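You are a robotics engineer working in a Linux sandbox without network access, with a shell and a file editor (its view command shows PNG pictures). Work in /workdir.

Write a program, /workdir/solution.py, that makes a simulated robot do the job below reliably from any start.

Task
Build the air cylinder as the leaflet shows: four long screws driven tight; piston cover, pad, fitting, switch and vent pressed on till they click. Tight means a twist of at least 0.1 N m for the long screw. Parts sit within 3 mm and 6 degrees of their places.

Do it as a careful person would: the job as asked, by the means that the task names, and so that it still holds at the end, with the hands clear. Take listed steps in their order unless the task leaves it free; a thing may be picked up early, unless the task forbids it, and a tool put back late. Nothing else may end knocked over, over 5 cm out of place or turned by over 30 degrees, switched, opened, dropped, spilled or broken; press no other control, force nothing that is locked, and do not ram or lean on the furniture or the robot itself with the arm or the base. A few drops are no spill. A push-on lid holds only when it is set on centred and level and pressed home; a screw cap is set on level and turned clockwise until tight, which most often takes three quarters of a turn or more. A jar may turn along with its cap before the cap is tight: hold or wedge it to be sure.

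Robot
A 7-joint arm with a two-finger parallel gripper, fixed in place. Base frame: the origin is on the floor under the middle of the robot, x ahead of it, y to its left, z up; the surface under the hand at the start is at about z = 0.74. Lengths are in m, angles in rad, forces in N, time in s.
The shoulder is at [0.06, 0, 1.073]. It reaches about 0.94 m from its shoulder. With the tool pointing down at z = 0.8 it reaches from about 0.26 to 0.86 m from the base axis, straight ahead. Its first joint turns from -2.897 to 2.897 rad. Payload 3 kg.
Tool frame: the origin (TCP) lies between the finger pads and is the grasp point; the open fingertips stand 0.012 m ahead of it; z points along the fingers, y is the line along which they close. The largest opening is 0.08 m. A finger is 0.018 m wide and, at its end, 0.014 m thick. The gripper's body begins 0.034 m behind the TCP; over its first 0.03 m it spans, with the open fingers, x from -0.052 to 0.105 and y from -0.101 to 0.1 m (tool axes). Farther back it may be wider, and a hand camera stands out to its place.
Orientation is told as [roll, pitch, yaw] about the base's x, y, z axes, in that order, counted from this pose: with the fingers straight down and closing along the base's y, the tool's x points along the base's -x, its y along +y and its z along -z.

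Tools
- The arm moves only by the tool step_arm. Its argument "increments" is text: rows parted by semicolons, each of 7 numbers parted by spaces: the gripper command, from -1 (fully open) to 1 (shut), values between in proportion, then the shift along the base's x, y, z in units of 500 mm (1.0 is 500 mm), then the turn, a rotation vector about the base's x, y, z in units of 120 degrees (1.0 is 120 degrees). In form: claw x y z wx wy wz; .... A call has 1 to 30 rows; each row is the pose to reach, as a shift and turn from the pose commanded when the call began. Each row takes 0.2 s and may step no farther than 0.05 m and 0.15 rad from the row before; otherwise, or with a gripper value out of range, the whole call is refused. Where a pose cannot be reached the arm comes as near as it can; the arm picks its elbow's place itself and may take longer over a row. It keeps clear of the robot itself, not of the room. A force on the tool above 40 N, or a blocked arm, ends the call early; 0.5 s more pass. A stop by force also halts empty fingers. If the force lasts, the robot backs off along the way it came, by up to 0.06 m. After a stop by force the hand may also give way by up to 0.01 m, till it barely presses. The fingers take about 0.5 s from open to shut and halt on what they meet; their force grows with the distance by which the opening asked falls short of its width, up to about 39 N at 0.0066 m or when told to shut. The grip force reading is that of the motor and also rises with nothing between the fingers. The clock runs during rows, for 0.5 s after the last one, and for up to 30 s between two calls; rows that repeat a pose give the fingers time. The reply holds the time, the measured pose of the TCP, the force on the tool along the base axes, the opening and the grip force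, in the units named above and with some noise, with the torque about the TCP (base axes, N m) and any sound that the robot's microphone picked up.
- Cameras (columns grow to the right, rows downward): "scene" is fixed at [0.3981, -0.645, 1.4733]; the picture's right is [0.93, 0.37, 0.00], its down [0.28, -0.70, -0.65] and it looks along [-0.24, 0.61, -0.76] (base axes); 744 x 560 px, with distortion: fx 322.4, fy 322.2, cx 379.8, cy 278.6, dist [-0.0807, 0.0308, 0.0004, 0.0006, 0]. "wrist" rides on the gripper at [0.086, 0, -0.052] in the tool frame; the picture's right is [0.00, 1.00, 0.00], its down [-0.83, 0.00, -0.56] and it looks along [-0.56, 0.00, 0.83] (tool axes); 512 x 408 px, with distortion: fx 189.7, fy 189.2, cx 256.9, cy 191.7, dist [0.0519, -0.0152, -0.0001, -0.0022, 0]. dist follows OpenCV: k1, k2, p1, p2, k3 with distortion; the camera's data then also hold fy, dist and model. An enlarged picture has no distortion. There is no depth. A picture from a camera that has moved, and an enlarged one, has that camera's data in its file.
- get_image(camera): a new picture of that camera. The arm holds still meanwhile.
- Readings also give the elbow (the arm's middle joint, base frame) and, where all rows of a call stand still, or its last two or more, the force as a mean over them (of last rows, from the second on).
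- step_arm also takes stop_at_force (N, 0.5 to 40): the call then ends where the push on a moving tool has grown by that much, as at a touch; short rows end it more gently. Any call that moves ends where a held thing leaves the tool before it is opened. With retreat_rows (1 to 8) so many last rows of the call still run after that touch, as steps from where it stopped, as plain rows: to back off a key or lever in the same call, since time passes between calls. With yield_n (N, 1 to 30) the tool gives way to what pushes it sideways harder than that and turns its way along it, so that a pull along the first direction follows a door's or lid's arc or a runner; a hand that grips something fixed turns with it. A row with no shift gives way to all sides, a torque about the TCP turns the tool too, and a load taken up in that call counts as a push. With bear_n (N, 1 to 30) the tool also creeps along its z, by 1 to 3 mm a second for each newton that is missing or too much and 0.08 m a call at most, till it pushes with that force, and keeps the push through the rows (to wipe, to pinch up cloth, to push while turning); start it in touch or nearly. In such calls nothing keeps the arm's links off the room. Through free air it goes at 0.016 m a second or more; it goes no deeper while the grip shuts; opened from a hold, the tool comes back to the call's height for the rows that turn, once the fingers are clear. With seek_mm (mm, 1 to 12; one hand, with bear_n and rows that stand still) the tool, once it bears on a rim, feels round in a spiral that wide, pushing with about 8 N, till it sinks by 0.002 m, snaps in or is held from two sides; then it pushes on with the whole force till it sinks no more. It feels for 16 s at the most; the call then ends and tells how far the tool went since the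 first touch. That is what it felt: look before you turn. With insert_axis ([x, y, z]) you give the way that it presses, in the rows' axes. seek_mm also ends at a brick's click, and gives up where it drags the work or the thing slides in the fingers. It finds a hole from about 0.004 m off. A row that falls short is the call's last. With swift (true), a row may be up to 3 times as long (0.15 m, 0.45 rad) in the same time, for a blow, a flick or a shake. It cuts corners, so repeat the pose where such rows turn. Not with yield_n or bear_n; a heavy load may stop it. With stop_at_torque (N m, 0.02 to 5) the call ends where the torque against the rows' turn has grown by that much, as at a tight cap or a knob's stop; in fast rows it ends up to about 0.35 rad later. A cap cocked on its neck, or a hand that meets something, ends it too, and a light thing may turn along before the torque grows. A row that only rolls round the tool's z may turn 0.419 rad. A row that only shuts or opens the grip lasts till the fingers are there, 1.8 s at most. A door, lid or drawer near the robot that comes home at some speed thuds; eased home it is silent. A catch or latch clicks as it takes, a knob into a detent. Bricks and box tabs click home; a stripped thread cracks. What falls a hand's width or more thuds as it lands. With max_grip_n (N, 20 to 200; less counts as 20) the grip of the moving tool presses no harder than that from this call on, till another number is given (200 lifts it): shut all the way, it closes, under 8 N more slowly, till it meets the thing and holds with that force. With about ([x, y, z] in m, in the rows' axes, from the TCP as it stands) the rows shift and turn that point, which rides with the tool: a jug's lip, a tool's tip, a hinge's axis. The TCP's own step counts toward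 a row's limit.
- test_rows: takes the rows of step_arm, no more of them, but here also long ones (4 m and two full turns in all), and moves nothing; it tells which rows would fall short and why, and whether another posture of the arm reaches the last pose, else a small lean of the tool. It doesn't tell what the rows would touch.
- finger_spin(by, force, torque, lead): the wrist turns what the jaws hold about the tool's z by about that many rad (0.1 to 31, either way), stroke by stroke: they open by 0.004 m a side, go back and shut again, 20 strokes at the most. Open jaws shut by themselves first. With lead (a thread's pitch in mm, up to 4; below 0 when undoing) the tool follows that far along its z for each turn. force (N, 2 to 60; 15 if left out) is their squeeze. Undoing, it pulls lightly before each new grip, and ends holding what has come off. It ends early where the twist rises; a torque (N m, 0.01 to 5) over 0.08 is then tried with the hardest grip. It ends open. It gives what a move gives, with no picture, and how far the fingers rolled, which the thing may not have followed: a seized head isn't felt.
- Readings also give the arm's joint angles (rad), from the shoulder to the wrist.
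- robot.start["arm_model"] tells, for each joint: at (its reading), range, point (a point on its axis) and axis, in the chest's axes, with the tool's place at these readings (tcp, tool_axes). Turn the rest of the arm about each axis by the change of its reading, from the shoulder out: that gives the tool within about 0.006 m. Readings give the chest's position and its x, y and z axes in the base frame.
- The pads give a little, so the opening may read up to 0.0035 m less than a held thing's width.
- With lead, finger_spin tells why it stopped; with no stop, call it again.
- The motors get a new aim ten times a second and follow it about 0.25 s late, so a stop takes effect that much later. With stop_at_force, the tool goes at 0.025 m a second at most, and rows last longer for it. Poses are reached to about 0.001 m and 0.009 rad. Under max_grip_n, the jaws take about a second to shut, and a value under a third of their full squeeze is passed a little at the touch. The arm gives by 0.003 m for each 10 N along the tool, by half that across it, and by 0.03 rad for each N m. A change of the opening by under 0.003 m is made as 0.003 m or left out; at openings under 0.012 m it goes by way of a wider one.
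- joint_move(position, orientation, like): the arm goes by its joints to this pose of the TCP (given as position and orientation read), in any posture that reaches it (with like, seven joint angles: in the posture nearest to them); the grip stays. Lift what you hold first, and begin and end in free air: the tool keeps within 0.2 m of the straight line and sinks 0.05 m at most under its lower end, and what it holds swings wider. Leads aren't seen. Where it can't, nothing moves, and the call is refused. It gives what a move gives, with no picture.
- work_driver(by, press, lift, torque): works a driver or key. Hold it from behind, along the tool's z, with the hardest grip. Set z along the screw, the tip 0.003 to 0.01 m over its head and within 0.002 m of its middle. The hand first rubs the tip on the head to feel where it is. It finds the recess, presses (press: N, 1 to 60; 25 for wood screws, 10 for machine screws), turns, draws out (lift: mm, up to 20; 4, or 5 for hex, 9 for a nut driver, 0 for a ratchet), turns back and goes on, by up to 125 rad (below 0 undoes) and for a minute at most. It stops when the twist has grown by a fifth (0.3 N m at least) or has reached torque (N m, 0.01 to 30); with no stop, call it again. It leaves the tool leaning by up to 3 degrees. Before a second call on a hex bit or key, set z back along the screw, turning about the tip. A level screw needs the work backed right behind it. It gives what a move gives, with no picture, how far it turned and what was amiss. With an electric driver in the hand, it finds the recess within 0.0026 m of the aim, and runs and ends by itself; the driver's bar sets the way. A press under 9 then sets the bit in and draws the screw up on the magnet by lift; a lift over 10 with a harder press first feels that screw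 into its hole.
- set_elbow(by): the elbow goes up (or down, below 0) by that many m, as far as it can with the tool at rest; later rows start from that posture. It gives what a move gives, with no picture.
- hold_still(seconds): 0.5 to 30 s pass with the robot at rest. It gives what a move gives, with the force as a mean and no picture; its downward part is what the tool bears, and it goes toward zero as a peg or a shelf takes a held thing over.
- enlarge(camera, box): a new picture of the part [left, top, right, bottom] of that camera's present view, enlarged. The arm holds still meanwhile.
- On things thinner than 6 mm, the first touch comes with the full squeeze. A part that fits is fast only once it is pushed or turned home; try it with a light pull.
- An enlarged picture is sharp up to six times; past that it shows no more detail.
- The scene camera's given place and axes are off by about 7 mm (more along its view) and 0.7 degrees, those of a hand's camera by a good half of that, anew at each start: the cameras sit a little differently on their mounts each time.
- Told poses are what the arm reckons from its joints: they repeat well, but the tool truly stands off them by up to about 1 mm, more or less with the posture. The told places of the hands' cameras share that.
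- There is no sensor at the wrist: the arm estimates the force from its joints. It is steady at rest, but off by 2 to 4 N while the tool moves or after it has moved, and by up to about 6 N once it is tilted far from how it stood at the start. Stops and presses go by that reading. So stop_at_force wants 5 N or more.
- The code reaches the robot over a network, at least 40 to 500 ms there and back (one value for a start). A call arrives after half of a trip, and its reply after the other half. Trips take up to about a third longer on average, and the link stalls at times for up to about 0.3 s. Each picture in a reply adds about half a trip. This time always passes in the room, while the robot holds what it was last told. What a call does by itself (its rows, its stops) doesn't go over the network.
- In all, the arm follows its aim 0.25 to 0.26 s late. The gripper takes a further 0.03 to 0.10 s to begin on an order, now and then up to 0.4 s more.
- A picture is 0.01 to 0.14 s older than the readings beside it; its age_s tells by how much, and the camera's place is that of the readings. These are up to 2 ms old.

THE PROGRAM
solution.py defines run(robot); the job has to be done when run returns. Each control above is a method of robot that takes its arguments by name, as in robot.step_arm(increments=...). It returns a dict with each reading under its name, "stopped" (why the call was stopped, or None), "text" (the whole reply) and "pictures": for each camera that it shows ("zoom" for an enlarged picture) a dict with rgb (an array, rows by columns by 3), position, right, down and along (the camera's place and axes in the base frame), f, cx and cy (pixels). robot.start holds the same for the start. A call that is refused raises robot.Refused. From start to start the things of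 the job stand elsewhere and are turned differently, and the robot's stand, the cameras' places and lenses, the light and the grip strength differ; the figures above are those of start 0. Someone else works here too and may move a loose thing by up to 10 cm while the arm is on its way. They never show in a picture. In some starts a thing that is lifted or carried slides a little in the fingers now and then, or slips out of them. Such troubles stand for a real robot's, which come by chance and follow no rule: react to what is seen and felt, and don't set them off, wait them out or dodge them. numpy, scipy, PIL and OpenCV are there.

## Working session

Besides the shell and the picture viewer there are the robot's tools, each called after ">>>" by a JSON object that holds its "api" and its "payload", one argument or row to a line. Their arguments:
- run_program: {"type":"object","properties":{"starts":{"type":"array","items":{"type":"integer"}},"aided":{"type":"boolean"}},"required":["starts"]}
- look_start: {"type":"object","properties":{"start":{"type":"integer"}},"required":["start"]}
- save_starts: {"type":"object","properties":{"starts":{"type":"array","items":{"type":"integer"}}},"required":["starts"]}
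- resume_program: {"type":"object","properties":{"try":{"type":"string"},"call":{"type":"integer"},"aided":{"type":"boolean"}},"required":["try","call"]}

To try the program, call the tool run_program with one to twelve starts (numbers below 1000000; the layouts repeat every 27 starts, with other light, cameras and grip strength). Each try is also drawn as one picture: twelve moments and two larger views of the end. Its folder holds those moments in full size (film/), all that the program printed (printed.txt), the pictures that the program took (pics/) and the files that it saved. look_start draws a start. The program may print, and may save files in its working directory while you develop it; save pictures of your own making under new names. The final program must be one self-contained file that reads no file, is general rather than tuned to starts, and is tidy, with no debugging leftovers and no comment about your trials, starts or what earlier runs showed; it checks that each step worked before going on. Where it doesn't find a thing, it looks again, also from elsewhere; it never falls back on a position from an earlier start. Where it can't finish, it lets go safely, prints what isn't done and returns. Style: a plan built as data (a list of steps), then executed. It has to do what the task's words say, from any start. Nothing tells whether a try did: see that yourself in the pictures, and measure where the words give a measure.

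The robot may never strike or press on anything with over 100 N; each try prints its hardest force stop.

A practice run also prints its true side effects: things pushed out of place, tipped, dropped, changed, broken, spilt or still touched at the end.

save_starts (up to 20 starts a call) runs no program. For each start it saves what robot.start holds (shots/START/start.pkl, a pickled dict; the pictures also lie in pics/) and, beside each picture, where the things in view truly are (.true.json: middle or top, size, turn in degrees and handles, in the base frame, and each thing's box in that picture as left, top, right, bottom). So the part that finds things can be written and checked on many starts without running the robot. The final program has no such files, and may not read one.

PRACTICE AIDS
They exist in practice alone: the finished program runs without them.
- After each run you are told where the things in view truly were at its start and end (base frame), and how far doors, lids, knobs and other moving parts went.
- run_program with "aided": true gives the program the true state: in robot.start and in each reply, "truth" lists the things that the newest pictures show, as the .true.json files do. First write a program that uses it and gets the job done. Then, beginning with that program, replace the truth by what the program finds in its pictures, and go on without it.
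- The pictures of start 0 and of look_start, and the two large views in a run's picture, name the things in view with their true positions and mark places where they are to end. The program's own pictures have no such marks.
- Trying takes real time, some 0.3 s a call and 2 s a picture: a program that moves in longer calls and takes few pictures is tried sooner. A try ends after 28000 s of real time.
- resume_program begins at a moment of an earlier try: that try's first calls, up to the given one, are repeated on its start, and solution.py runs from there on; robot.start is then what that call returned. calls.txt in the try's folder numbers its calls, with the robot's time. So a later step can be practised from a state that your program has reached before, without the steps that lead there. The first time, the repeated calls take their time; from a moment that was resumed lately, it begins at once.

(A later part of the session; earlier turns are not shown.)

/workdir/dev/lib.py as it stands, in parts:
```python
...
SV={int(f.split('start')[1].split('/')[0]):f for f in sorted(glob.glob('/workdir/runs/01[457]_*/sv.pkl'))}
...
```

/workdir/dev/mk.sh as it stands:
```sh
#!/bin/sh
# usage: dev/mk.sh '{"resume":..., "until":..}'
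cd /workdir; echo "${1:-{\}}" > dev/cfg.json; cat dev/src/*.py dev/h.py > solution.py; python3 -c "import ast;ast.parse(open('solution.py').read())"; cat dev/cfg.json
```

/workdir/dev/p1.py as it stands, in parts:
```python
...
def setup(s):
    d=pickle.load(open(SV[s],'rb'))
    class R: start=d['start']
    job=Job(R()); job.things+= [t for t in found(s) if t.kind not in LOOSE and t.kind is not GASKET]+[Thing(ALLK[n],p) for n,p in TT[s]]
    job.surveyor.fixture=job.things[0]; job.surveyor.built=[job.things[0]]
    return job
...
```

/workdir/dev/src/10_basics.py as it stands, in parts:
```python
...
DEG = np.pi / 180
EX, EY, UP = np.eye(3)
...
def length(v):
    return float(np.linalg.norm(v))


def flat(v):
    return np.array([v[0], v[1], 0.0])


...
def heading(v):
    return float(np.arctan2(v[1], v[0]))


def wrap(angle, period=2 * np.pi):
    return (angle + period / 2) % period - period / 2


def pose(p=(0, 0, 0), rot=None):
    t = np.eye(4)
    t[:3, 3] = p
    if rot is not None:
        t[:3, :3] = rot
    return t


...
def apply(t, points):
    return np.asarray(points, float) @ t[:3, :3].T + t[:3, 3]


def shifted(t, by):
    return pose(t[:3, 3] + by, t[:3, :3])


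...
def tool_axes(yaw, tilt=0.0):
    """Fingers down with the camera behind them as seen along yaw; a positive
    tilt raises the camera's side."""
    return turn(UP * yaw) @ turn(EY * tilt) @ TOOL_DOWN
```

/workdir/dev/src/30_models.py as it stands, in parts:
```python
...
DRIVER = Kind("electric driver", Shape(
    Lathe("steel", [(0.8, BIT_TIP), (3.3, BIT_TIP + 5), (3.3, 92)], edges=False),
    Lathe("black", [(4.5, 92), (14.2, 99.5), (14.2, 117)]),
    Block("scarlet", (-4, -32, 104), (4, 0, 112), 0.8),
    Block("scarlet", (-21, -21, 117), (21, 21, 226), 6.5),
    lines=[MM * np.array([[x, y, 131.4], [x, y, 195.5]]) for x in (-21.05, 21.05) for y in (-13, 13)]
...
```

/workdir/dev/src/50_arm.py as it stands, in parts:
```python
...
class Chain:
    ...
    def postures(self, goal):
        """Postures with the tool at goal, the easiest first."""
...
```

```bash
cd /workdir; export OMP_NUM_THREADS=1 OPENBLAS_NUM_THREADS=1; sed -i "s/class R: start=d\['start'\]/class R: start={**d['start'],'pictures':{'wrist':{'position':np.array(d['start']['position'])+[-.086,0,.052]}}}/" dev/p1.py; timeout 550 python3 dev/p1.py 13 0 -v
```

```text
13 42s [aside rod 0.0/0.1 span 16 by 135]; (23s); gasket 0.8/1.6 t0/0 f3 1s; itting 1.1/0.9 t41/-50 f1 1s; switch 0.2/0.3 t0/0 f0 0s; rod 0.1/0.0 t0/0 f0 0s; seal 0.0/3.3 t0/0 f111 0s; magnet 0.0/3.1 t10/10 f102 0s; seal 0.2/2.8 t-5/-5 f94 0s;  cover 0.0/2.6 t0/0 f86 0s; spring 0.0/2.1 t0/0 f50 1s; bumper 0.1/1.5 t0/0 f29 0s; barrel 0.1/1.4 t5/5 f26 0s; nt cap 2.3/0.7 t-15/-15 f0 0s;  screw 0.0/1.2 t0/0 f19 1s;  screw 0.0/1.3 t-5/-5 f19 1s;  screw 0.6/1.3 t-10/-10 f19 1s;  screw 0.1/1.2 t0/0 f19 0s; bush 1.7/0.8 t0/0 f6 1s; wiper 1.0/0.8 t-15/-15 f5 0s; pad 0.3/0.2 t-20/-20 f6 0s; vent 0.9/1.0 t-17/75 f3 6s
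0 35s [aside vent 8.3/1.6 span 46 by 247]; (19s); gasket 0.6/1.6 t0/0 f3 1s; itting 0.9/1.4 t41/-50 f5 2s; switch 0.2/0.3 t0/0 f0 0s; rod 0.0/0.0 t0/0 f0 0s; seal 0.1/3.3 t0/0 f111 0s; magnet 0.1/3.1 t10/10 f101 0s; seal 0.3/2.8 t10/10 f94 0s;  cover 0.1/2.6 t0/0 f86 0s; spring 0.0/2.1 t0/0 f50 0s; bumper 0.5/1.5 t10/10 f28 1s; barrel 0.0/1.4 t-5/-5 f26 0s; nt cap 0.0/1.5 t5/10 f0 0s;  screw 0.2/1.2 t0/0 f19 2s;  screw 0.0/1.2 t0/0 f19 1s;  screw 0.2/1.3 t-10/-10 f19 1s;  screw 0.0/1.2 t-5/-5 f19 0s; bush 0.5/0.9 t30/30 f8 1s; wiper 0.4/0.8 t-25/-25 f5 0s; pad 3.7/0.2 t40/40 f3 0s; vent 0.3/2.0 t-2/90 f4 2s
```

```bash
cd /workdir; export OMP_NUM_THREADS=1 OPENBLAS_NUM_THREADS=1; (timeout 1500 python3 dev/p1.py > dev/p1.out 2>&1 &) ; dev/mk.sh '{}'
```

```text
{}
```

>>> {"api": "run_program", "payload": {
  "starts": [27]
}}

```text
start 27: the program ran to its end; ended at 548 s after 357 calls; force stops 0; side effects: none; picture: runs/025_start27/film.png
truly, at the start (base frame, m): piston rod middle [0.409, 0.489, 0.818], turned -143.0 degrees; piston seal middle [0.687, 0.413, 0.744], turned -152.0 degrees; magnet ring middle [0.313, 0.529, 0.744], turned 25.0 degrees; piston seal middle [0.456, 0.416, 0.744], turned 70.0 degrees; return spring middle [0.333, 0.467, 0.76], turned -177.0 degrees; bumper ring middle [0.62, 0.429, 0.744], turned -141.0 degrees; barrel gasket middle [0.378, 0.333, 0.758], turned -56.0 degrees; cylinder barrel middle [0.711, -0.038, 0.79], turned -29.0 degrees; front cap middle [0.503, 0.265, 0.755], turned -61.0 degrees; rod bush middle [0.626, 0.155, 0.751], turned -103.0 degrees; wiper ring middle [0.717, 0.045, 0.744], turned 130.0 degrees; piston cover middle [0.431, 0.674, 0.744], turned 36.0 degrees; stopper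 pad middle [0.902, -0.092, 0.751], turned -88.0 degrees; air fitting middle [0.218, 0.532, 0.748], turned 149.0 degrees; vent filter middle [0.697, 0.308, 0.748], turned 112.0 degrees; piston switch middle [0.537, 0.465, 0.775], turned -48.0 degrees
truly, at the end (base frame, m): piston rod middle [0.612, 0.286, 0.852], turned -168.0 degrees; bumper ring middle [0.611, 0.286, 0.865], turned -43.0 degrees; barrel gasket middle [0.611, 0.287, 0.776], turned 3.0 degrees; cylinder barrel middle [0.612, 0.287, 0.828], turned 4.0 degrees; front cap middle [0.622, 0.297, 0.884], turned -45.0 degrees; rod bush middle [0.626, 0.155, 0.751], turned -103.0 degrees; wiper ring middle [0.717, 0.045, 0.744], turned 130.0 degrees; stopper pad middle [0.902, -0.092, 0.751], turned -88.0 degrees; air fitting middle [0.648, 0.25, 0.781], turned -133.0 degrees; vent filter middle [0.697, 0.308, 0.748], turned 112.0 degrees; piston switch middle [0.576, 0.322, 0.787], turned 135.0 degrees; long screw middle [0.612, 0.316, 0.839], turned -16.0 degrees; long screw middle [0.582, 0.286, 0.839], turned -118.0 degrees; long screw middle [0.641, 0.286, 0.839], turned -26.0 degrees; long screw middle [0.612, 0.257, 0.839], turned 35.0 degrees; electric cross screwdriver middle [0.847, 0.189, 0.899], turned -50.0 degrees
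While trying to move aside the parts that would be hard to get at: things about the vent are not where they were.
While trying to drive a long screw tight: the hand cannot get at the electric driver.
While trying to drive a long screw tight: the hand cannot get at the electric driver.
While trying to drive a long screw tight: the hand cannot get at the electric driver.
While trying to drive a long screw tight: the hand cannot get at the electric driver.
While trying to drive a long screw tight: the hand cannot get at the electric driver.
While trying to drive a long screw tight: the hand cannot get at the electric driver.
EXC Traceback (most recent call last):
  File "solution.py", line 2211, in run
    job.do(step)
    ~~~~~~^^^^^^
  File "solution.py", line 2129, in do
    raise Trouble(f"could not {step}")
<run_path>.Trouble: could not drive a long screw tight

real 791 s
```

```bash
cd /workdir; cat dev/p1.out; grep -v '  found\|  confirm' runs/025_start27/log.txt | cut -c1-200 | head -230
```

```text
0 34s [aside vent 8.3/1.6 span 46 by 247]; (20s); pad 3.7/0.2 t40/40 f3 0s
1 28s (13s)
2 80s [aside fitting 1.0/0.7 span 15 by 95]; [aside vent 5.9/3.7 span 18 by 288]; (51s); **nopush seal; **nopush magnet; **nopush seal; vent 0.4/2.0 t-2/90 f4 7s
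3 67s [aside rod 2.2/0.2 span 20 by 208]; [aside vent 4.4/0.1 span 15 by 87]; (39s); **nopush seal; **nopush magnet; **front cap NONE; **bush NONE; (no wiper)
4 52s (22s); **seal NONE; wiper 4.7/0.8 t30/30 f6 0s; vent 0.8/1.8 t-2/90 f3 7s
5 67s (26s); **pad NONE; vent 0.7/1.4 t37/-55 f0 15s
6 38s [aside magnet 0.7/0.2 span 37 by 206]; (24s)
7 24s (11s); [aside wiper 0.5/0.0 span 26 by 379]; [aside front cap 1.7/0.0 span 64 by 248]
8 35s (16s)
9 53s [aside fitting 0.4/0.2 span 15 by 223]; [aside front cap 2.0/0.1 span 57 by 487]; (33s)
10 49s [aside rod 0.0/0.1 span 16 by 359]; (27s); **pad NONE
11 80s [aside vent 0.8/0.1 span 16 by 270]; (60s); vent 1.2/0.9 t-17/75 f3 7s
12 54s [aside fitting 1.3/0.6 span 15 by 509]; [aside vent 1.1/1.7 span 16 by 58]; (36s); seal 3.1/2.9 t-5/-5 f94 0s
13 48s [aside rod 0.0/0.1 span 16 by 135]; (27s); vent 0.9/1.0 t-17/75 f3 7s
14 54s [aside fitting 0.9/0.2 span 17 by 313]; (32s); vent 1.3/1.0 t-7/85 f1 7s
17 47s [aside pad 5.2/0.2 span 36 by 827]; [aside vent 7.4/0.8 span 41 by 360]; (30s)
20 27s (12s); vent 3.9/1.5 t42/-50 f0 1s
22 86s [aside seal 0.6/0.1 span 39 by 192]; [aside vent 2.5/0.1 span 21 by 266]; (66s); magnet 3.4/2.9 t40/40 f96 0s; pad 3.3/0.2 t35/35 f4 1s
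24 57s [aside fitting 4.7/0.0 span 44 by 72]; (35s); [aside front cap 2.9/0.3 span 64 by 403]
26 32s [aside barrel 0.0/0.1 span 48 by 467]; (17s)
  61.5 found: fixture, leaflet, leaflet, cap holder, screw rack, long screw, long screw, long screw, long screw, driver rack, electric driver, hand driver, switch rack, switch, gasket holder, gasket, 
  61.5 == STATE 1 call 26 real 92: move aside the parts that would be hard to get at
  61.5 rehearsed gasket cost=[0.94 0.83]
  61.5 rehearsed fitting cost=[0.94 1.42]
  61.5 rehearsed switch cost=[0.19 0.29]
  61.5 rehearsed rod cost=[0.00 0.01]
  61.5 rehearsed seal cost=[0.03 3.32]
  61.5 rehearsed magnet cost=[0.05 3.09]
  61.5 rehearsed seal cost=[0.33 2.82]
  61.5 rehearsed piston cover cost=[0.12 2.61]
  61.5 rehearsed spring cost=[0.01 2.11]
  61.5 rehearsed bumper cost=[0.55 1.46]
  61.5 rehearsed barrel cost=[0.01 1.40]
  61.5 rehearsed front cap cost=[0.02 1.61]
  61.5 rehearsed long screw cost=[0.21 1.18]
  61.5 rehearsed long screw cost=[0.04 1.24]
  61.5 rehearsed long screw cost=[0.16 1.26]
  61.5 rehearsed long screw cost=[0.03 1.20]
  61.5 rehearsed bush cost=[0.61 0.88]
  61.5 rehearsed wiper cost=[0.43 0.80]
  61.5 rehearsed pad cost=[3.64 0.10]
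  61.5 aside vent for vent cost=[7.54 1.61] span=46.30 grip=[0.00 0.00 15.00]
  85.0 TROUBLE things about the vent are not where they were 
  85.0 rehearsed gasket cost=[0.94 0.83]
  85.0 rehearsed fitting cost=[0.94 1.42]
  85.0 rehearsed switch cost=[0.19 0.29]
  85.0 rehearsed rod cost=[0.00 0.01]
  85.0 rehearsed seal cost=[0.03 3.32]
  85.0 rehearsed magnet cost=[0.05 3.09]
  85.0 rehearsed seal cost=[0.33 2.82]
  85.0 rehearsed piston cover cost=[0.12 2.61]
  85.0 rehearsed spring cost=[0.01 2.11]
  85.0 rehearsed bumper cost=[0.55 1.46]
  85.0 rehearsed barrel cost=[0.01 1.40]
  85.0 rehearsed front cap cost=[0.02 1.61]
  85.0 rehearsed long screw cost=[0.21 1.18]
  85.0 rehearsed long screw cost=[0.04 1.24]
  85.0 rehearsed long screw cost=[0.16 1.26]
  85.0 rehearsed long screw cost=[0.03 1.20]
  85.0 rehearsed bush cost=[0.61 0.88]
  85.0 rehearsed wiper cost=[0.43 0.80]
  85.0 rehearsed pad cost=[3.64 0.10]
  85.0 rehearsed vent cost=NONE
  85.0 == STATE 2 call 30 real 137: put the gasket in its place
  85.0 plan gasket cost=[0.94 0.83] fall=6.40 tilt=[15.00 15.00]
 110.4 grip gasket short=-0.40 opening=48.00 width=50.00
 116.2 aim rank=0.00 support=[0.51 0.52 0.52] moved=[0.09 0.28 -0.59] turned=0.76 shift=[-0.24 0.15 0.31] #3
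 117.9 aim rank=0.00 support=[0.54 0.55 0.55] moved=[0.06 0.29 -0.57] turned=0.78 shift=[0.21 0.39 0.23] #4
 120.2 lowered short=-0.25 fall=6.40 force=[1.70 -1.20 -0.90]
 122.7 locate gasket score=0.64 off=[-0.19 0.42 -0.63] lean=0.26 yaw=0.00 shift=[-0.14 0.09 0.62] #5
 122.7 == STATE 3 call 49 real 175: put the fitting in its place
 122.7 plan fitting cost=[0.94 1.42] fall=5.21 tilt=[40.87 -50.00]
 135.0 grip fitting short=0.27 opening=13.60 width=15.00
 144.2 aim rank=0.00 support=[0.44 0.45 0.40] moved=[0.50 0.03 0.12] turned=0.18 shift=[-0.29 -0.40 -0.13] #7
 145.8 aim rank=0.00 support=[0.40 0.39 0.38] moved=[0.48 0.15 0.19] turned=0.12 shift=[-0.61 0.43 0.12] #8
 148.4    step_arm: stopped=stopped in row 2: the force on the tool changed by as much a F=[0.40 -3.70 0.50] 
 149.4 lowered short=4.57 fall=5.21 force=[-2.10 -4.20 9.80]
 151.6 aim rank=0.00 support=[0.41 0.40 0.42] moved=[0.43 0.10 0.13] turned=0.04 shift=[-0.42 -0.26 -0.04] #9
 153.2 aim rank=0.00 support=[0.41 0.42 0.42] moved=[0.49 0.13 0.12] turned=0.20 shift=[-0.80 0.62 -0.00] #10
 155.9    step_arm: stopped=stopped in row 2: the force on the tool changed by as much a F=[1.60 -4.70 -0.10] 
 157.2    step_arm: stopped=stopped in row 2: the force on the tool changed by as much a F=[1.70 -4.80 0.80] 
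 157.2 lowered short=4.64 fall=5.21 force=[1.70 -4.80 0.80]
 159.4 aim rank=0.00 support=[0.43 0.41 0.42] moved=[0.54 0.16 0.00] turned=0.12 shift=[-0.13 -0.55 0.22] #11
 161.1 aim rank=0.00 support=[0.39 0.40 0.42] moved=[0.24 0.16 0.28] turned=0.05 shift=[-0.70 0.40 0.17] #12
 163.4 lowered short=-0.08 fall=5.21 force=[2.90 -4.80 0.40]
 165.9 locate fitting score=0.28 off=[-0.03 -0.08 -0.48] lean=0.29 yaw=0.00 shift=[-0.57 -0.75 0.03] #13
 165.9 == STATE 4 call 85 real 236: press the fitting on till it clicks
 174.2    step_arm: stopped=stopped in row 5: the force on the tool changed by as much a F=[2.00 -0.60 0.50] 
 174.2 touch fitting height=-0.10 force=[2.00 -0.60 0.50]
 175.1 pressing z=73.40 force=[0.50 -0.90 4.50]
 175.9 pressing z=73.30 force=[0.00 -0.80 10.10]
 176.8 pressing z=73.20 force=[-1.90 -1.50 15.70]
 177.6    step_arm: stopped=None F=[-6.30 -3.00 20.70] heard=snap
 177.6 pressing z=72.20 force=[-6.30 -3.00 20.70]
 179.2 == STATE 5 call 94 real 247: put the switch in its place
 179.2 plan switch cost=[0.19 0.29] fall=0.00 tilt=[-0.00 -0.01]
 189.7 grip switch short=-0.24 opening=15.60 width=16.00
 198.4 aim rank=0.00 support=[0.56 0.49 0.54] moved=[-0.49 0.49 -0.89] turned=0.27 shift=[0.42 -0.05 0.07] #15
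 200.1 aim rank=0.00 support=[0.49 0.51 0.52] moved=[-0.22 0.50 -0.97] turned=0.54 shift=[0.64 -0.11 0.34] #16
 202.8 lowered short=0.26 fall=0.00 force=[2.80 -1.10 2.80]
 205.7 locate switch score=0.53 off=[0.12 0.11 -0.43] lean=1.15 yaw=-0.04 shift=[0.59 -0.35 0.40] #17
 205.7 == STATE 6 call 113 real 286: press the switch on till it clicks
 212.7    step_arm: stopped=stopped in row 4: the force on the tool changed by as much a F=[1.90 -1.40 -0.60] 
 212.7 touch switch height=1.13 force=[1.90 -1.40 -0.60]
 213.5 pressing z=87.30 force=[2.50 -0.50 5.20]
 214.4 pressing z=87.30 force=[0.60 -3.00 11.10]
 215.2    step_arm: stopped=None F=[-1.80 -4.10 15.70] heard=snap
 215.2 pressing z=86.30 force=[-1.80 -4.10 15.70]
 216.9 == STATE 7 call 121 real 296: put the rod in its place
 216.9 plan rod cost=[0.00 0.01] fall=0.00 tilt=[-0.00 -0.01]
 226.2 grip rod short=-0.00 opening=15.60 width=16.00
 233.0 aim rank=0.00 support=[0.51 0.51 0.30] moved=[0.28 0.14 0.59] turned=0.10 shift=[-0.14 0.06 0.29] #19
 234.8 aim rank=0.00 support=[0.47 0.47 0.50] moved=[0.33 0.25 -0.48] turned=0.53 shift=[-0.11 -0.09 0.16] #20
 237.4 lowered short=0.54 fall=0.00 force=[1.30 -1.30 0.40]
 239.9 locate rod score=0.47 off=[0.17 -0.28 -0.02] lean=0.15 yaw=0.00 shift=[-0.26 0.04 0.16] #21
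 239.9 == STATE 8 call 140 real 329: put the seal in its place
 239.9 plan seal cost=[0.03 3.32] fall=110.58 tilt=[5.00 4.99]
 248.8 grip seal short=0.19 opening=37.60 width=39.30
 253.2 aim rank=0.00 support=[0.58 0.58 0.58] moved=[-0.76 0.40 0.46] turned=0.15 shift=[-0.08 -0.07 0.27] #23
 255.9 aim rank=0.00 support=[0.61 0.61 0.62] moved=[-0.73 0.38 0.45] turned=0.24 shift=[-0.22 -0.12 0.31] #24
 259.0 lowered short=-0.33 fall=110.58 force=[2.60 -1.30 -1.10]
 261.5 locate seal score=0.60 off=[-0.03 -0.40 0.25] lean=0.47 yaw=0.00 shift=[-0.43 0.48 -0.08] #25
 261.5 == STATE 9 call 157 real 362: put the magnet in its place
 261.5 plan magnet cost=[0.08 3.08] fall=101.81 tilt=[10.00 9.99]
 270.5 grip magnet short=-0.14 opening=35.20 width=37.10
 274.7 aim rank=0.00 support=[0.58 0.59 0.59] moved=[-0.54 0.45 0.01] turned=0.19 shift=[-0.37 0.04 0.24] #27
 276.7 aim rank=0.00 support=[0.61 0.61 0.61] moved=[-0.58 0.44 0.05] turned=0.28 shift=[-0.28 0.10 0.24] #28
 279.7 lowered short=0.11 fall=101.81 force=[1.50 -0.40 -0.20]
 280.8    step_arm: stopped=None F=[1.50 -0.40 0.00] heard=thud
 282.3 locate magnet score=0.43 off=[0.27 0.01 0.01] lean=0.38 yaw=0.00 shift=[-0.17 0.32 -0.08] #29
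 282.3 == STATE 10 call 174 real 391: put the seal in its place
 282.3 plan seal cost=[0.33 2.82] fall=93.84 tilt=[10.00 9.99]
 291.6 grip seal short=0.08 opening=37.60 width=39.30
 296.3 aim rank=0.00 support=[0.60 0.60 0.60] moved=[-0.94 0.39 -0.61] turned=0.05 shift=[-0.22 -0.07 0.21] #31
 298.3 aim rank=0.00 support=[0.64 0.64 0.64] moved=[-0.92 0.39 -0.58] turned=0.18 shift=[-0.27 0.08 0.32] #32
 301.3 lowered short=-0.36 fall=93.84 force=[1.50 -2.30 0.60]
 302.4    step_arm: stopped=None F=[2.60 -1.10 0.10] heard=thud
 304.0 locate seal score=0.69 off=[-0.12 -0.17 0.17] lean=0.30 yaw=0.00 shift=[-0.42 -0.12 0.45] #33
 304.0 == STATE 11 call 191 real 421: put the piston cover in its place
 304.0 plan piston cover cost=[0.12 2.61] fall=86.01 tilt=[-0.00 -0.01]
 312.6 grip piston cover short=0.49 opening=35.60 width=37.10
 317.1 aim rank=0.00 support=[0.52 0.52 0.53] moved=[-0.60 0.36 0.48] turned=0.56 shift=[-0.43 0.41 0.27] #35
 319.1 aim rank=0.00 support=[0.53 0.53 0.53] moved=[-0.49 0.37 0.42] turned=0.55 shift=[-0.27 -0.09 0.13] #36
 321.8    step_arm: stopped=stopped in row 4: the force on the tool changed by as much a F=[0.80 0.30 -0.10] 
 323.7 lowered short=0.27 fall=86.01 force=[2.90 -0.40 -0.80]
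 324.7    step_arm: stopped=None F=[2.90 -0.50 -0.80] heard=thud
 326.2 locate piston cover score=0.74 off=[0.33 -0.14 0.74] lean=0.21 yaw=0.00 shift=[-0.77 -0.31 0.63] #37
 326.2 == STATE 12 call 209 real 455: press the piston cover on till it clicks
 334.8    step_arm: stopped=stopped in row 4: the force on the tool changed by as much a F=[3.80 -5.90 1.50] heard=snap
 334.8 touch piston cover height=-0.45 force=[3.80 -5.90 1.50]
 336.7 == STATE 13 call 213 real 465: put the spring in its place
 336.7 plan spring cost=[0.01 2.11] fall=50.30 tilt=[-0.00 -0.01]
 349.1 grip spring short=-0.56 opening=24.80 width=25.00
 353.9 aim rank=0.00 support=[0.45 0.45 0.42] moved=[0.64 0.53 0.24] turned=0.18 shift=[-0.23 -0.44 0.29] #39
 357.1 aim rank=0.00 support=[0.44 0.44 0.43] moved=[0.50 0.55 -0.74] turned=0.23 shift=[-0.08 -0.16 0.33] #40
 361.8 lowered short=0.43 fall=50.30 force=[1.80 -0.20 -1.70]
 364.5 locate spring score=0.39 off=[0.19 0.25 1.24] lean=0.51 yaw=0.00 shift=[-0.40 -0.24 0.44] #41
 364.5 == STATE 14 call 231 real 504: put the bumper in its place
 364.5 plan bumper cost=[0.55 1.46] fall=28.57 tilt=[10.00 9.99]
 377.8 grip bumper short=-0.69 opening=28.00 width=30.10
 384.9 aim rank=0.00 support=[0.52 0.52 0.52] moved=[0.91 0.40 -0.71] turned=1.13 shift=[-0.28 -0.24 0.52] #43
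 387.0 aim rank=0.00 support=[0.52 0.54 0.54] moved=[0.88 0.41 -0.69] turned=1.21 shift=[-0.32 0.05 0.61] #44
 390.6 lowered short=-0.08 fall=28.57 force=[0.90 -1.50 -1.40]
 393.4 locate bumper score=0.41 off=[0.09 -0.02 -0.38] lean=0.19 yaw=0.00 shift=[-0.29 -0.21 -0.26] #45
 393.4 == STATE 15 call 252 real 543: put the barrel in its place
 393.4 plan barrel cost=[0.01 1.40] fall=26.36 tilt=[5.00 4.99]
 402.9 grip barrel short=0.98 opening=47.20 width=48.00
 407.0 aim rank=0.00 support=[0.68 0.68 0.68] moved=[0.36 0.08 0.66] turned=0.48 shift=[0.04 -0.25 0.19] #47
 411.3 aim rank=0.00 support=[0.64 0.64 0.65] moved=[0.42 0.11 0.62] turned=0.50 shift=[-0.48 0.06 -0.39] #48
 414.2 lowered short=-0.28 fall=26.36 force=[1.20 -2.20 -1.10]
 416.7 locate barrel score=0.62 off=[0.21 0.34 0.96] lean=0.24 yaw=0.00 shift=[-0.45 -0.21 -0.23] #49
 416.7 == STATE 16 call 269 real 574: put the front cap in its place
 416.7 plan front cap cost=[0.01 1.61] fall=2.43 tilt=[0.56 5.00]
 426.1 grip front cap short=-0.80 opening=57.60 width=57.60
 430.2 aim rank=0.00 support=[0.54 0.54 0.57] moved=[-0.51 0.56 -0.80] turned=0.32 shift=[-0.11 -0.18 0.30] #51
 433.1 aim rank=0.00 support=[0.50 0.50 0.53] moved=[-0.53 0.58 -0.78] turned=0.24 shift=[-0.32 -0.26 0.09] #52
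 435.0 lowered short=0.28 fall=2.43 force=[3.10 -2.20 -2.90]
 437.5 locate front cap score=0.63 off=[-0.26 -0.08 0.74] lean=0.04 yaw=-0.15 shift=[0.07 0.05 0.41] #53
 437.5 == STATE 17 call 285 real 606: put the long screw in its place
 437.5 plan long screw cost=[0.21 1.18] fall=19.10 tilt=[0.00 -0.01]
 448.4 grip long screw short=0.37 opening=4.00 width=6.00
 455.8 aim rank=0.00 support=[0.45 0.43 0.46] moved=[-0.25 0.34 -0.47] turned=0.05 shift=[-0.45 0.14 -0.16] #55
 457.7 aim rank=0.00 support=[0.46 0.47 0.49] moved=[-0.09 0.32 -0.32] turned=0.20 shift=[0.00 0.19 0.18] #56
 464.4 lowered short=-0.23 fall=19.10 force=[1.10 -2.50 -0.60]
 467.3 locate long screw score=0.72 off=[0.03 -0.21 -0.26] lean=0.21 yaw=0.00 shift=[-0.18 0.20 0.57] #57
 467.3 == STATE 18 call 304 real 665: put the long screw in its place
 467.3 plan long screw cost=[0.04 1.24] fall=19.10 tilt=[-0.00 0.00]
 477.3 grip long screw short=0.49 opening=4.00 width=6.00
 482.6 aim rank=0.00 support=[0.55 0.55 0.57] moved=[-0.63 0.20 -0.32] turned=0.29 shift=[-0.32 0.15 0.10] #59
 484.4 aim rank=0.00 support=[0.55 0.55 0.56] moved=[-0.46 0.16 -0.42] turned=0.16 shift=[-0.17 0.14 0.04] #60
 490.9 lowered short=0.00 fall=19.10 force=[1.40 -0.40 -0.40]
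 493.7 locate long screw score=0.39 off=[-0.03 -0.05 -0.22] lean=0.30 yaw=0.00 shift=[-0.22 -0.20 0.63] #61
 493.7 == STATE 19 call 322 real 705: put the long screw in its place
 493.7 plan long screw cost=[0.16 1.26] fall=19.58 tilt=[-10.00 -10.00]
 503.5 grip long screw short=-0.59 opening=4.00 width=6.00
 509.8 aim rank=0.00 support=[0.58 0.58 0.55] moved=[0.05 0.14 -0.22] turned=0.15 shift=[-0.18 0.02 0.11] #63
 511.7 aim rank=0.00 support=[0.54 0.55 0.54] moved=[0.33 0.18 0.64] turned=0.10 shift=[-0.12 -0.07 0.02] #64
 517.6 lowered short=0.35 fall=19.58 force=[3.20 -1.60 0.70]
 520.5 locate long screw score=0.60 off=[-0.02 -0.14 -0.44] lean=0.56 yaw=0.00 shift=[0.04 -0.35 0.82] #65
 520.5 == STATE 20 call 339 real 747: put the long screw in its place
 520.5 plan long screw cost=[0.03 1.19] fall=19.57 tilt=[-5.00 -5.01]
 530.5 grip long screw short=-0.63 opening=4.00 width=6.00
 536.3 aim rank=0.00 support=[0.47 0.51 0.50] moved=[-0.43 0.29 -0.69] turned=0.09 shift=[-0.55 -0.11 0.11] #67
 538.2 aim rank=0.00 support=[0.49 0.51 0.46] moved=[-0.22 0.36 -0.73] turned=0.23 shift=[-0.32 -0.15 0.29] #68
 544.7 lowered short=-0.24 fall=19.57 force=[1.30 -1.20 -1.00]
 547.4 locate long screw score=0.48 off=[-0.04 -0.01 -0.32] lean=0.27 yaw=0.00 shift=[-0.56 -0.59 1.01] #69
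 547.4 == STATE 21 call 357 real 791: drive a long screw tight
 547.4 TROUBLE the hand cannot get at the electric driver 
 547.4 TROUBLE the hand cannot get at the electric driver 
 547.4 TROUBLE the hand cannot get at the electric driver 
 547.4 TROUBLE the hand cannot get at the electric driver 
 547.4 TROUBLE the hand cannot get at the electric driver 
 547.4 TROUBLE the hand cannot get at the electric driver 
 547.4 Traceback (most recent call last):
  File "solution.py", line 2211, in run
    job.do(step)
    ~~~~~~^^^^^^
  File "solution.py", line 2129, in do
    raise Trouble(f"could not {step}")
<run_path>.Trouble: could not drive a long screw tight
```

View /workdir/runs/025_start27/film.png

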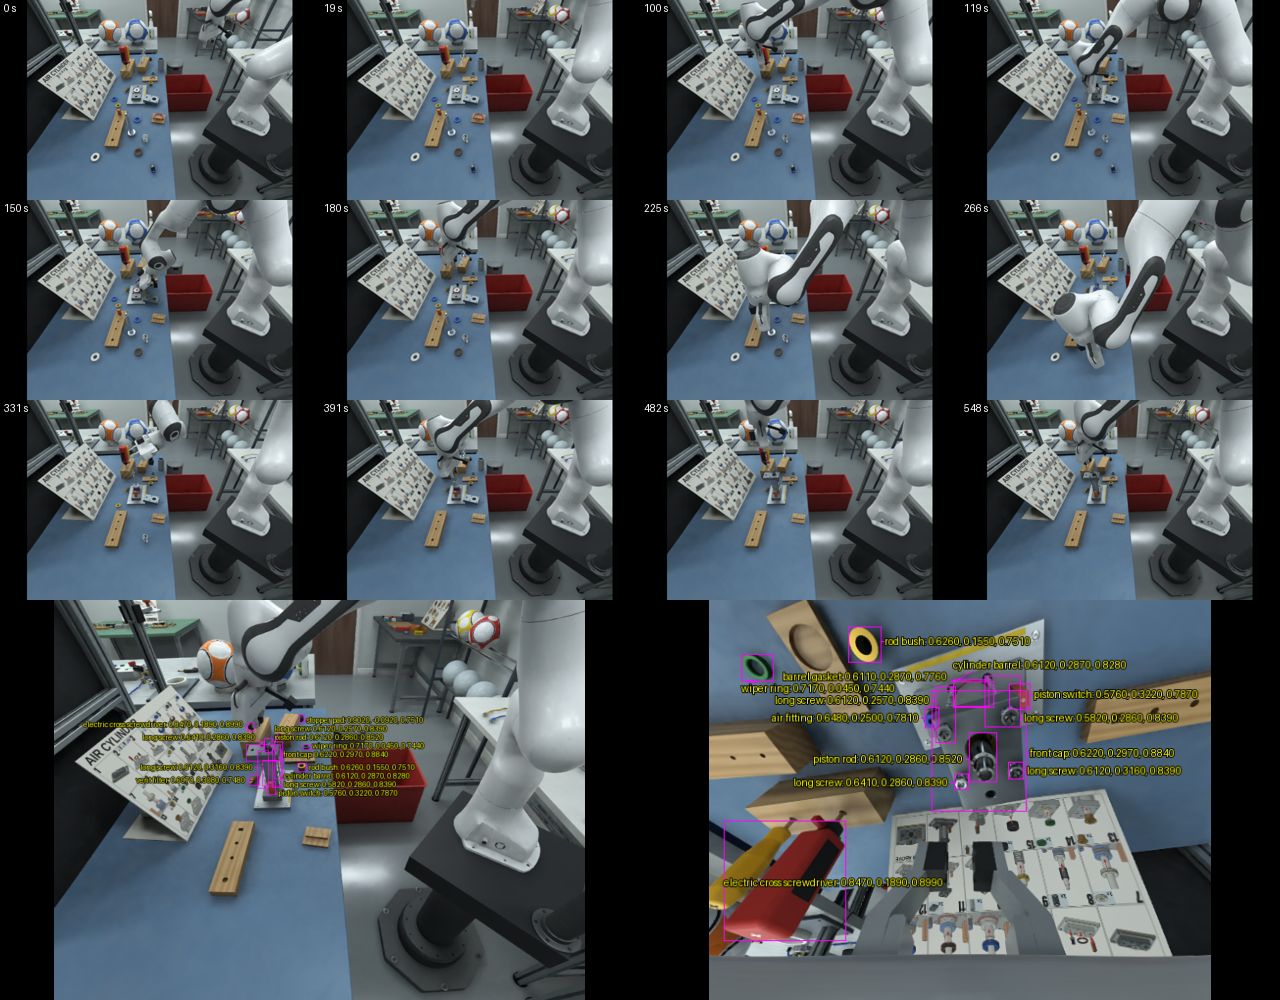

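```bash
cd /workdir; export OMP_NUM_THREADS=1 OPENBLAS_NUM_THREADS=1; cat dev/p3.py; cat > dev/t.py <<'E'
from p1 import *
for s in sorted(SV):
    job=setup(s); ch=job.arm.chain; d=[t for t in job.things if t.kind is DRIVER][0]
    out=[]
    for head in (0.12,0.08):
      best={}
      for spin in (0,90,180,270):
        for tl in sorted(range(-30,31,5),key=abs):
            T=pose(apply(d.pose,UP*.206),d.pose[:3,:3]@tool_axes(spin*DEG,tl*DEG))
            if ch.postures(T) and ch.postures(shifted(T,UP*head)): best[spin]=tl; break
      out.append(best)
    print(s,'r %.3f'%length(flat(d.centre-ch.shoulder)),'yaw rel %d'%(wrap(d.yaw-heading(d.centre-ch.shoulder))/DEG),out)
E
python3 dev/t.py
```

```text
from p2 import *
def crop(s,name,idx=0,R=0.15,N=330):
    d=load(s); things,pl=setup(s); F=things[0]
    c=[t for t in things if t.kind.name==name]
    t=min(c,key=lambda t:len(pl.picks(t,pl.pilot.obstacles(t)))) if len(c)>1 else c[0]
    v=max(d['wide'],key=lambda v:v.shows(t.skin,[o for o in things if o is not t]).mean()-length(flat(v.camera[:3,3]-t.centre)))
    out=unit(flat(t.centre-pl.chain.shoulder)); fr=pose(flat(t.centre)+UP*(BENCH_Z+.008),F.pose[:3,:3])
    g=np.linspace(-R,R,N); P=apply(fr,np.dstack([*np.meshgrid(g,-g),np.zeros((N,N))]))
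    im=sample(np.ascontiguousarray(v.rgb[...,::-1]),v.pixels(P)); im=cv2.convertScaleAbs(im,alpha=1.3)
    o=fr[:3,:3].T@-out; cv2.line(im,(N//2,N//2)+np.int32([o[0]*N*.35,-o[1]*N*.35]),(N//2,N//2)+np.int32([o[0]*N*.5,-o[1]*N*.5]),(0,255,0),2)
    cv2.circle(im,(N//2,N//2),36,(0,0,255),1)
    cv2.putText(im,'%d %s r%.2f'%(s,name,length(flat(t.centre-pl.chain.shoulder))),(4,16),0,.5,(0,255,255),1)
    return im
if __name__=='__main__':
    cases=[(0,'vent'),(2,'vent'),(3,'vent'),(7,'vent'),(11,'vent'),(12,'vent'),(17,'vent'),(22,'vent'),(6,'fitting'),(22,'fitting'),(24,'fitting'),(3,'front cap'),(7,'front cap'),(24,'front cap'),(4,'seal'),(9,'seal'),(3,'rod'),(26,'rod'),(5,'pad'),(10,'pad')]
    cv2.imwrite('dev/show.png',mont([crop(*c) for c in cases],5))
0 r 0.806 yaw rel -63 [{0: -20, 90: -10, 180: 20, 270: 10}, {0: -15, 90: -10, 180: 15, 270: 10}]
1 r 0.795 yaw rel -49 [{0: -10, 90: -10, 180: 10, 270: 10}, {0: -5, 90: -5, 180: 5, 270: 5}]
2 r 0.754 yaw rel -61 [{0: 0, 90: 0, 180: 0, 270: 0}, {0: 0, 90: 0, 180: 0, 270: 0}]
3 r 0.850 yaw rel -44 [{0: -30, 90: -30, 180: 30}, {0: -25, 90: -25, 180: 25, 270: 30}]
4 r 0.641 yaw rel -67 [{0: 0, 90: 0, 180: 0, 270: 0}, {0: 0, 90: 0, 180: 0, 270: 0}]
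5 r 0.775 yaw rel -45 [{0: 0, 90: 0, 180: 0, 270: 5}, {0: 0, 90: 0, 180: 0, 270: 0}]
6 r 0.861 yaw rel -61 [{90: -30, 270: 30}, {90: -25, 270: 25}]
7 r 0.879 yaw rel -56 [{}, {}]
8 r 0.707 yaw rel -75 [{0: 0, 90: 0, 180: 0, 270: 0}, {0: 0, 90: 0, 180: 0, 270: 0}]
9 r 0.733 yaw rel -44 [{0: 0, 90: 0, 180: 0, 270: 0}, {0: 0, 90: 0, 180: 0, 270: 0}]
10 r 0.846 yaw rel -33 [{0: -25, 180: 25}, {0: -20, 90: -30, 180: 20, 270: 30}]
11 r 0.707 yaw rel -71 [{0: 0, 90: 0, 180: 0, 270: 0}, {0: 0, 90: 0, 180: 0, 270: 0}]
12 r 0.754 yaw rel -63 [{0: 0, 90: 0, 180: 0, 270: 0}, {0: 0, 90: 0, 180: 0, 270: 0}]
13 r 0.770 yaw rel -45 [{0: 0, 90: 0, 180: 0, 270: 5}, {0: 0, 90: 0, 180: 0, 270: 0}]
14 r 0.743 yaw rel -50 [{0: 0, 90: 0, 180: 0, 270: 0}, {0: 0, 90: 0, 180: 0, 270: 0}]
17 r 0.776 yaw rel -51 [{0: -5, 90: -5, 180: 5, 270: 5}, {0: 0, 90: 0, 180: 0, 270: 0}]
20 r 0.808 yaw rel -90 [{90: -10, 270: 10}, {90: -10, 270: 10}]
22 r 0.819 yaw rel -77 [{90: -15, 270: 15}, {90: -10, 270: 10}]
24 r 0.713 yaw rel -35 [{0: 0, 90: 0, 180: 0, 270: 0}, {0: 0, 90: 0, 180: 0, 270: 0}]
26 r 0.851 yaw rel -55 [{90: -25, 270: 25}, {90: -25, 270: 25}]
```

```bash
cd /workdir; grep -n -B14 -A22 'work_driver' runs/023_start13/replies.txt | cut -c1-400 | head -120; cat runs/023_start13/log.txt | head -40 | cut -c1-220
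```

```text
167-1.50 times; it has an f, cx and cy of its own
168---- 437 step_arm 
169-clock: 599.0
170-position: [0.545, 0.2512, 1.1185]
171-orientation: [-0.007, -0.169, 0.782]
172-ft_force: [-0.1, 2.1, -0.1]
173-moment: [0.05, 0.25, 0.06]
174-gripper_width: 0.0419
175-grip_force: 35.6
176-joint angles: [0.361, -0.124, 0.101, 2.133, 0.072, 0.97, -0.354]
177-elbow: [0.0972, 0.0231, 1.3971]
178-joints allow a turn about the tool's z of: [2.443, -3.316]
179-chest position: [0.0002, 0.0001, 1.0729]
180-chest axes: [[1.0, 0.0, 0.0], [0.0, 1.0, -0.0001], [0.0, 0.0001, 1.0]]
181:--- 438 work_driver by=125 press=10 lift=4
182-clock: 627.2
183-position: [0.527, 0.2363, 1.1004]
184-orientation: [-0.023, -0.33, 0.81]
185-ft_force: [-2.6, 1.3, -2.9]
186-moment: [0.01, -0.05, -0.02]
187-gripper_width: 0.0419
188-grip_force: 36.3
189-joint angles: [0.372, -0.241, 0.075, 2.36, 0.171, 0.712, -0.471]
190-elbow: [0.0621, 0.007, 1.4001]
191-chest position: [0.0003, 0.0, 1.0729]
192-chest axes: [[1.0, 0.0, -0.0001], [0.0, 1.0, 0.0], [0.0001, 0.0, 1.0]]
193-heard: click
194-turned: 0.0
195-stopped: the twist has grown
196---- 439 step_arm 
197-clock: 628.4
198-position: [0.5448, 0.2498, 1.1553]
199-orientation: [-0.003, -0.176, 0.777]
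200-ft_force: [-1.1, 0.6, -1.3]
201-moment: [0.02, 0.05, -0.14]
202-gripper_width: 0.0419
203-grip_force: 36.0
--
240-1.49 times; it has an f, cx and cy of its own
241---- 445 step_arm 
242-clock: 633.2
243-position: [0.576, 0.2811, 1.1189]
244-orientation: [0.002, -0.19, 0.784]
245-ft_force: [-1.6, 2.2, 0.8]
246-moment: [-0.24, -0.14, 0.04]
247-gripper_width: 0.0419
248-grip_force: 35.8
249-joint angles: [0.363, -0.009, 0.122, 2.005, 0.072, 0.965, -0.335]
250-elbow: [0.13, 0.037, 1.3901]
251-joints allow a turn about the tool's z of: [2.269, -3.316]
252-chest position: [0.0003, 0.0, 1.0729]
253-chest axes: [[1.0, 0.0, -0.0001], [0.0, 1.0, 0.0], [0.0001, 0.0, 1.0]]
254:--- 446 work_driver by=125 press=10 lift=4
255-clock: 663.7
256-position: [0.5562, 0.2628, 1.1001]
257-orientation: [-0.011, -0.355, 0.808]
258-ft_force: [0.3, 0.5, -4.3]
259-moment: [-0.01, 0.08, 0.02]
260-gripper_width: 0.0419
261-grip_force: 36.2
262-joint angles: [0.361, -0.134, 0.105, 2.255, 0.19, 0.689, -0.466]
263-elbow: [0.093, 0.022, 1.3969]
264-chest position: [0.0003, 0.0001, 1.0729]
265-chest axes: [[1.0, 0.0, -0.0001], [0.0, 1.0, -0.0001], [0.0001, 0.0001, 1.0]]
266-heard: click
267-turned: 0.0
268-stopped: the twist has grown
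269---- 447 step_arm 
270-clock: 664.9
271-position: [0.5754, 0.28, 1.1538]
272-orientation: [-0.003, -0.196, 0.786]
273-ft_force: [-1.1, 0.9, -1.6]
274-moment: [0.05, 0.12, -0.24]
275-gripper_width: 0.0419
276-grip_force: 36.2
--
328-1.49 times; it has an f, cx and cy of its own
329---- 455 step_arm 
330-clock: 671.2
331-position: [0.5773, 0.2205, 1.1186]
332-orientation: [0.007, -0.199, 0.782]
333-ft_force: [-0.3, 2.1, -0.9]
334-moment: [-0.23, 0.06, 0.05]
335-gripper_width: 0.0419
336-grip_force: 36.2
337-joint angles: [0.305, -0.084, 0.075, 2.093, 0.11, 0.955, -0.457]
338-elbow: [0.1111, 0.0231, 1.3951]
339-joints allow a turn about the tool's z of: [2.443, -3.142]
340-chest position: [0.0003, 0.0, 1.0729]
341-chest axes: [[1.0, 0.0, -0.0001], [0.0, 1.0, 0.0], [0.0001, 0.0, 1.0]]
342:--- 456 work_driver by=125 press=10 lift=4
343-clock: 702.7
344-position: [0.5574, 0.2037, 1.1002]
345-orientation: [-0.01, -0.356, 0.813]
346-ft_force: [-1.1, 1.1, -3.2]
347-moment: [0.01, -0.05, 0.04]
348-gripper_width: 0.0419
349-grip_force: 36.1
350-joint angles: [0.312, -0.199, 0.047, 2.32, 0.237, 0.707, -0.607]
351-elbow: [0.0761, 0.0088, 1.399]
352-chest position: [0.0003, 0.0, 1.0729]
353-chest axes: [[1.0, 0.0, -0.0001], [0.0, 1.0, 0.0], [0.0001, 0.0, 1.0]]
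354-heard: click
355-turned: 0.0
356-stopped: the twist has grown
357---- 457 step_arm 
358-clock: 704.0
359-position: [0.5757, 0.2211, 1.1545]
360-orientation: [0.0, -0.202, 0.782]
361-ft_force: [0.0, 0.2, -0.5]
362-moment: [-0.02, 0.11, -0.15]
363-gripper_width: 0.0419
364-grip_force: 35.9
--
401-1.48 times; it has an f, cx and cy of its own
402---- 463 step_arm 
403-clock: 708.8
404-position: [0.6057, 0.2522, 1.118]
405-orientation: [-0.002, -0.194, 0.782]
406-ft_force: [-0.2, 0.9, -2.3]
   0.0 == STATE 19 call 418: drive the long screws tight
   0.0 plan cost=[0.05 0.00]
 581.4   confirm electric driver score=0.18 shift=[0.39 0.19 0.01]
 581.4   confirm bush score=0.32 shift=[-0.16 0.03 -0.00]
 582.6 take electric driver score=0.17 shift=[0.51 0.10 0.47] tilt=0.15 #1
 587.0 grip short=-0.14 opening=41.90 width=42.00
 588.5 lifted opening=41.90 force=[-0.60 0.30 -1.90]
 592.8 tip  #2
 594.6 aim support=0.47 x=[0.11 -0.25 -0.14 -0.19 0.02 0.03] shift=[-0.42 0.10 -0.16] borne=0.50 #3
 594.6 error error=[-0.74 1.68 -6.02]
 596.1 aim support=0.50 x=[0.04 -0.28 -0.14 -0.21 -0.08 0.04] shift=[-0.18 0.03 -0.03] borne=0.50 #4
 596.1 error error=[-0.45 -1.17 -0.83]
 597.5 aim support=0.49 x=[0.17 -0.24 -0.17 -0.20 -0.08 0.04] shift=[-0.12 0.05 -0.02] borne=0.49 #5
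 597.5 error error=[0.82 -0.51 0.27]
 627.2    work_driver: stopped=the twist has grown F=[-2.60 1.30 -2.90] heard=click turned=0.0
 627.2 driven dz=-18.21 text=chest axes: [[1.0, 0.0, -0.0001], [0.0, 1.0, 0.0], [0.0001, 0.0, 1.0]]
heard: click
turned: 0.0
stopped: the twist has grown
 628.4 check long screw score=0.57 at=[-20.73 -19.96 31.18] lean=1.09 #6
 630.3 aim support=0.45 x=[1.13 -0.17 -0.38 -0.09 1.00 -0.01] shift=[0.16 0.46 0.17] borne=0.41 #7
 630.3 error error=[3.09 3.78 -5.01]
 631.8 aim support=0.45 x=[1.02 -0.16 -0.45 -0.10 1.11 -0.01] shift=[-0.23 0.55 0.04] borne=0.43 #8
 631.8 error error=[0.10 0.75 -0.37]
 663.7    work_driver: stopped=the twist has grown F=[0.30 0.50 -4.30] heard=click turned=0.0
 663.7 driven dz=-18.16 text=chest axes: [[1.0, 0.0, -0.0001], [0.0, 1.0, -0.0001], [0.0001, 0.0001, 1.0]]
heard: click
turned: 0.0
stopped: the twist has grown
 664.9 check long screw score=0.27 at=[-21.11 22.19 31.02] lean=1.07 #9
 666.8 aim support=0.42 x=[1.24 -0.18 -0.45 0.02 1.23 -0.02] shift=[-0.72 0.38 -0.06] borne=0.50 #10
 666.8 error error=[-0.08 1.17 -6.05]
 668.3 aim support=0.45 x=[1.33 -0.25 -0.50 -0.13 1.33 0.02] shift=[-0.36 0.40 0.06] borne=0.46 #11
 668.3 error error=[1.03 -0.94 0.95]
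 669.7 aim support=0.40 x=[1.24 -0.18 -0.49 -0.01 1.32 0.01] shift=[-0.39 0.20 -0.02] borne=0.50 #12
 669.7 error error=[-0.94 0.32 -0.14]
 702.7    work_driver: stopped=the twist has grown F=[-1.10 1.10 -3.20] heard=click turned=0.0
 702.7 driven dz=-18.01 text=chest axes: [[1.0, 0.0, -0.0001], [0.0, 1.0, 0.0], [0.0001, 0.0, 1.0]]
heard: click
turned: 0.0
```

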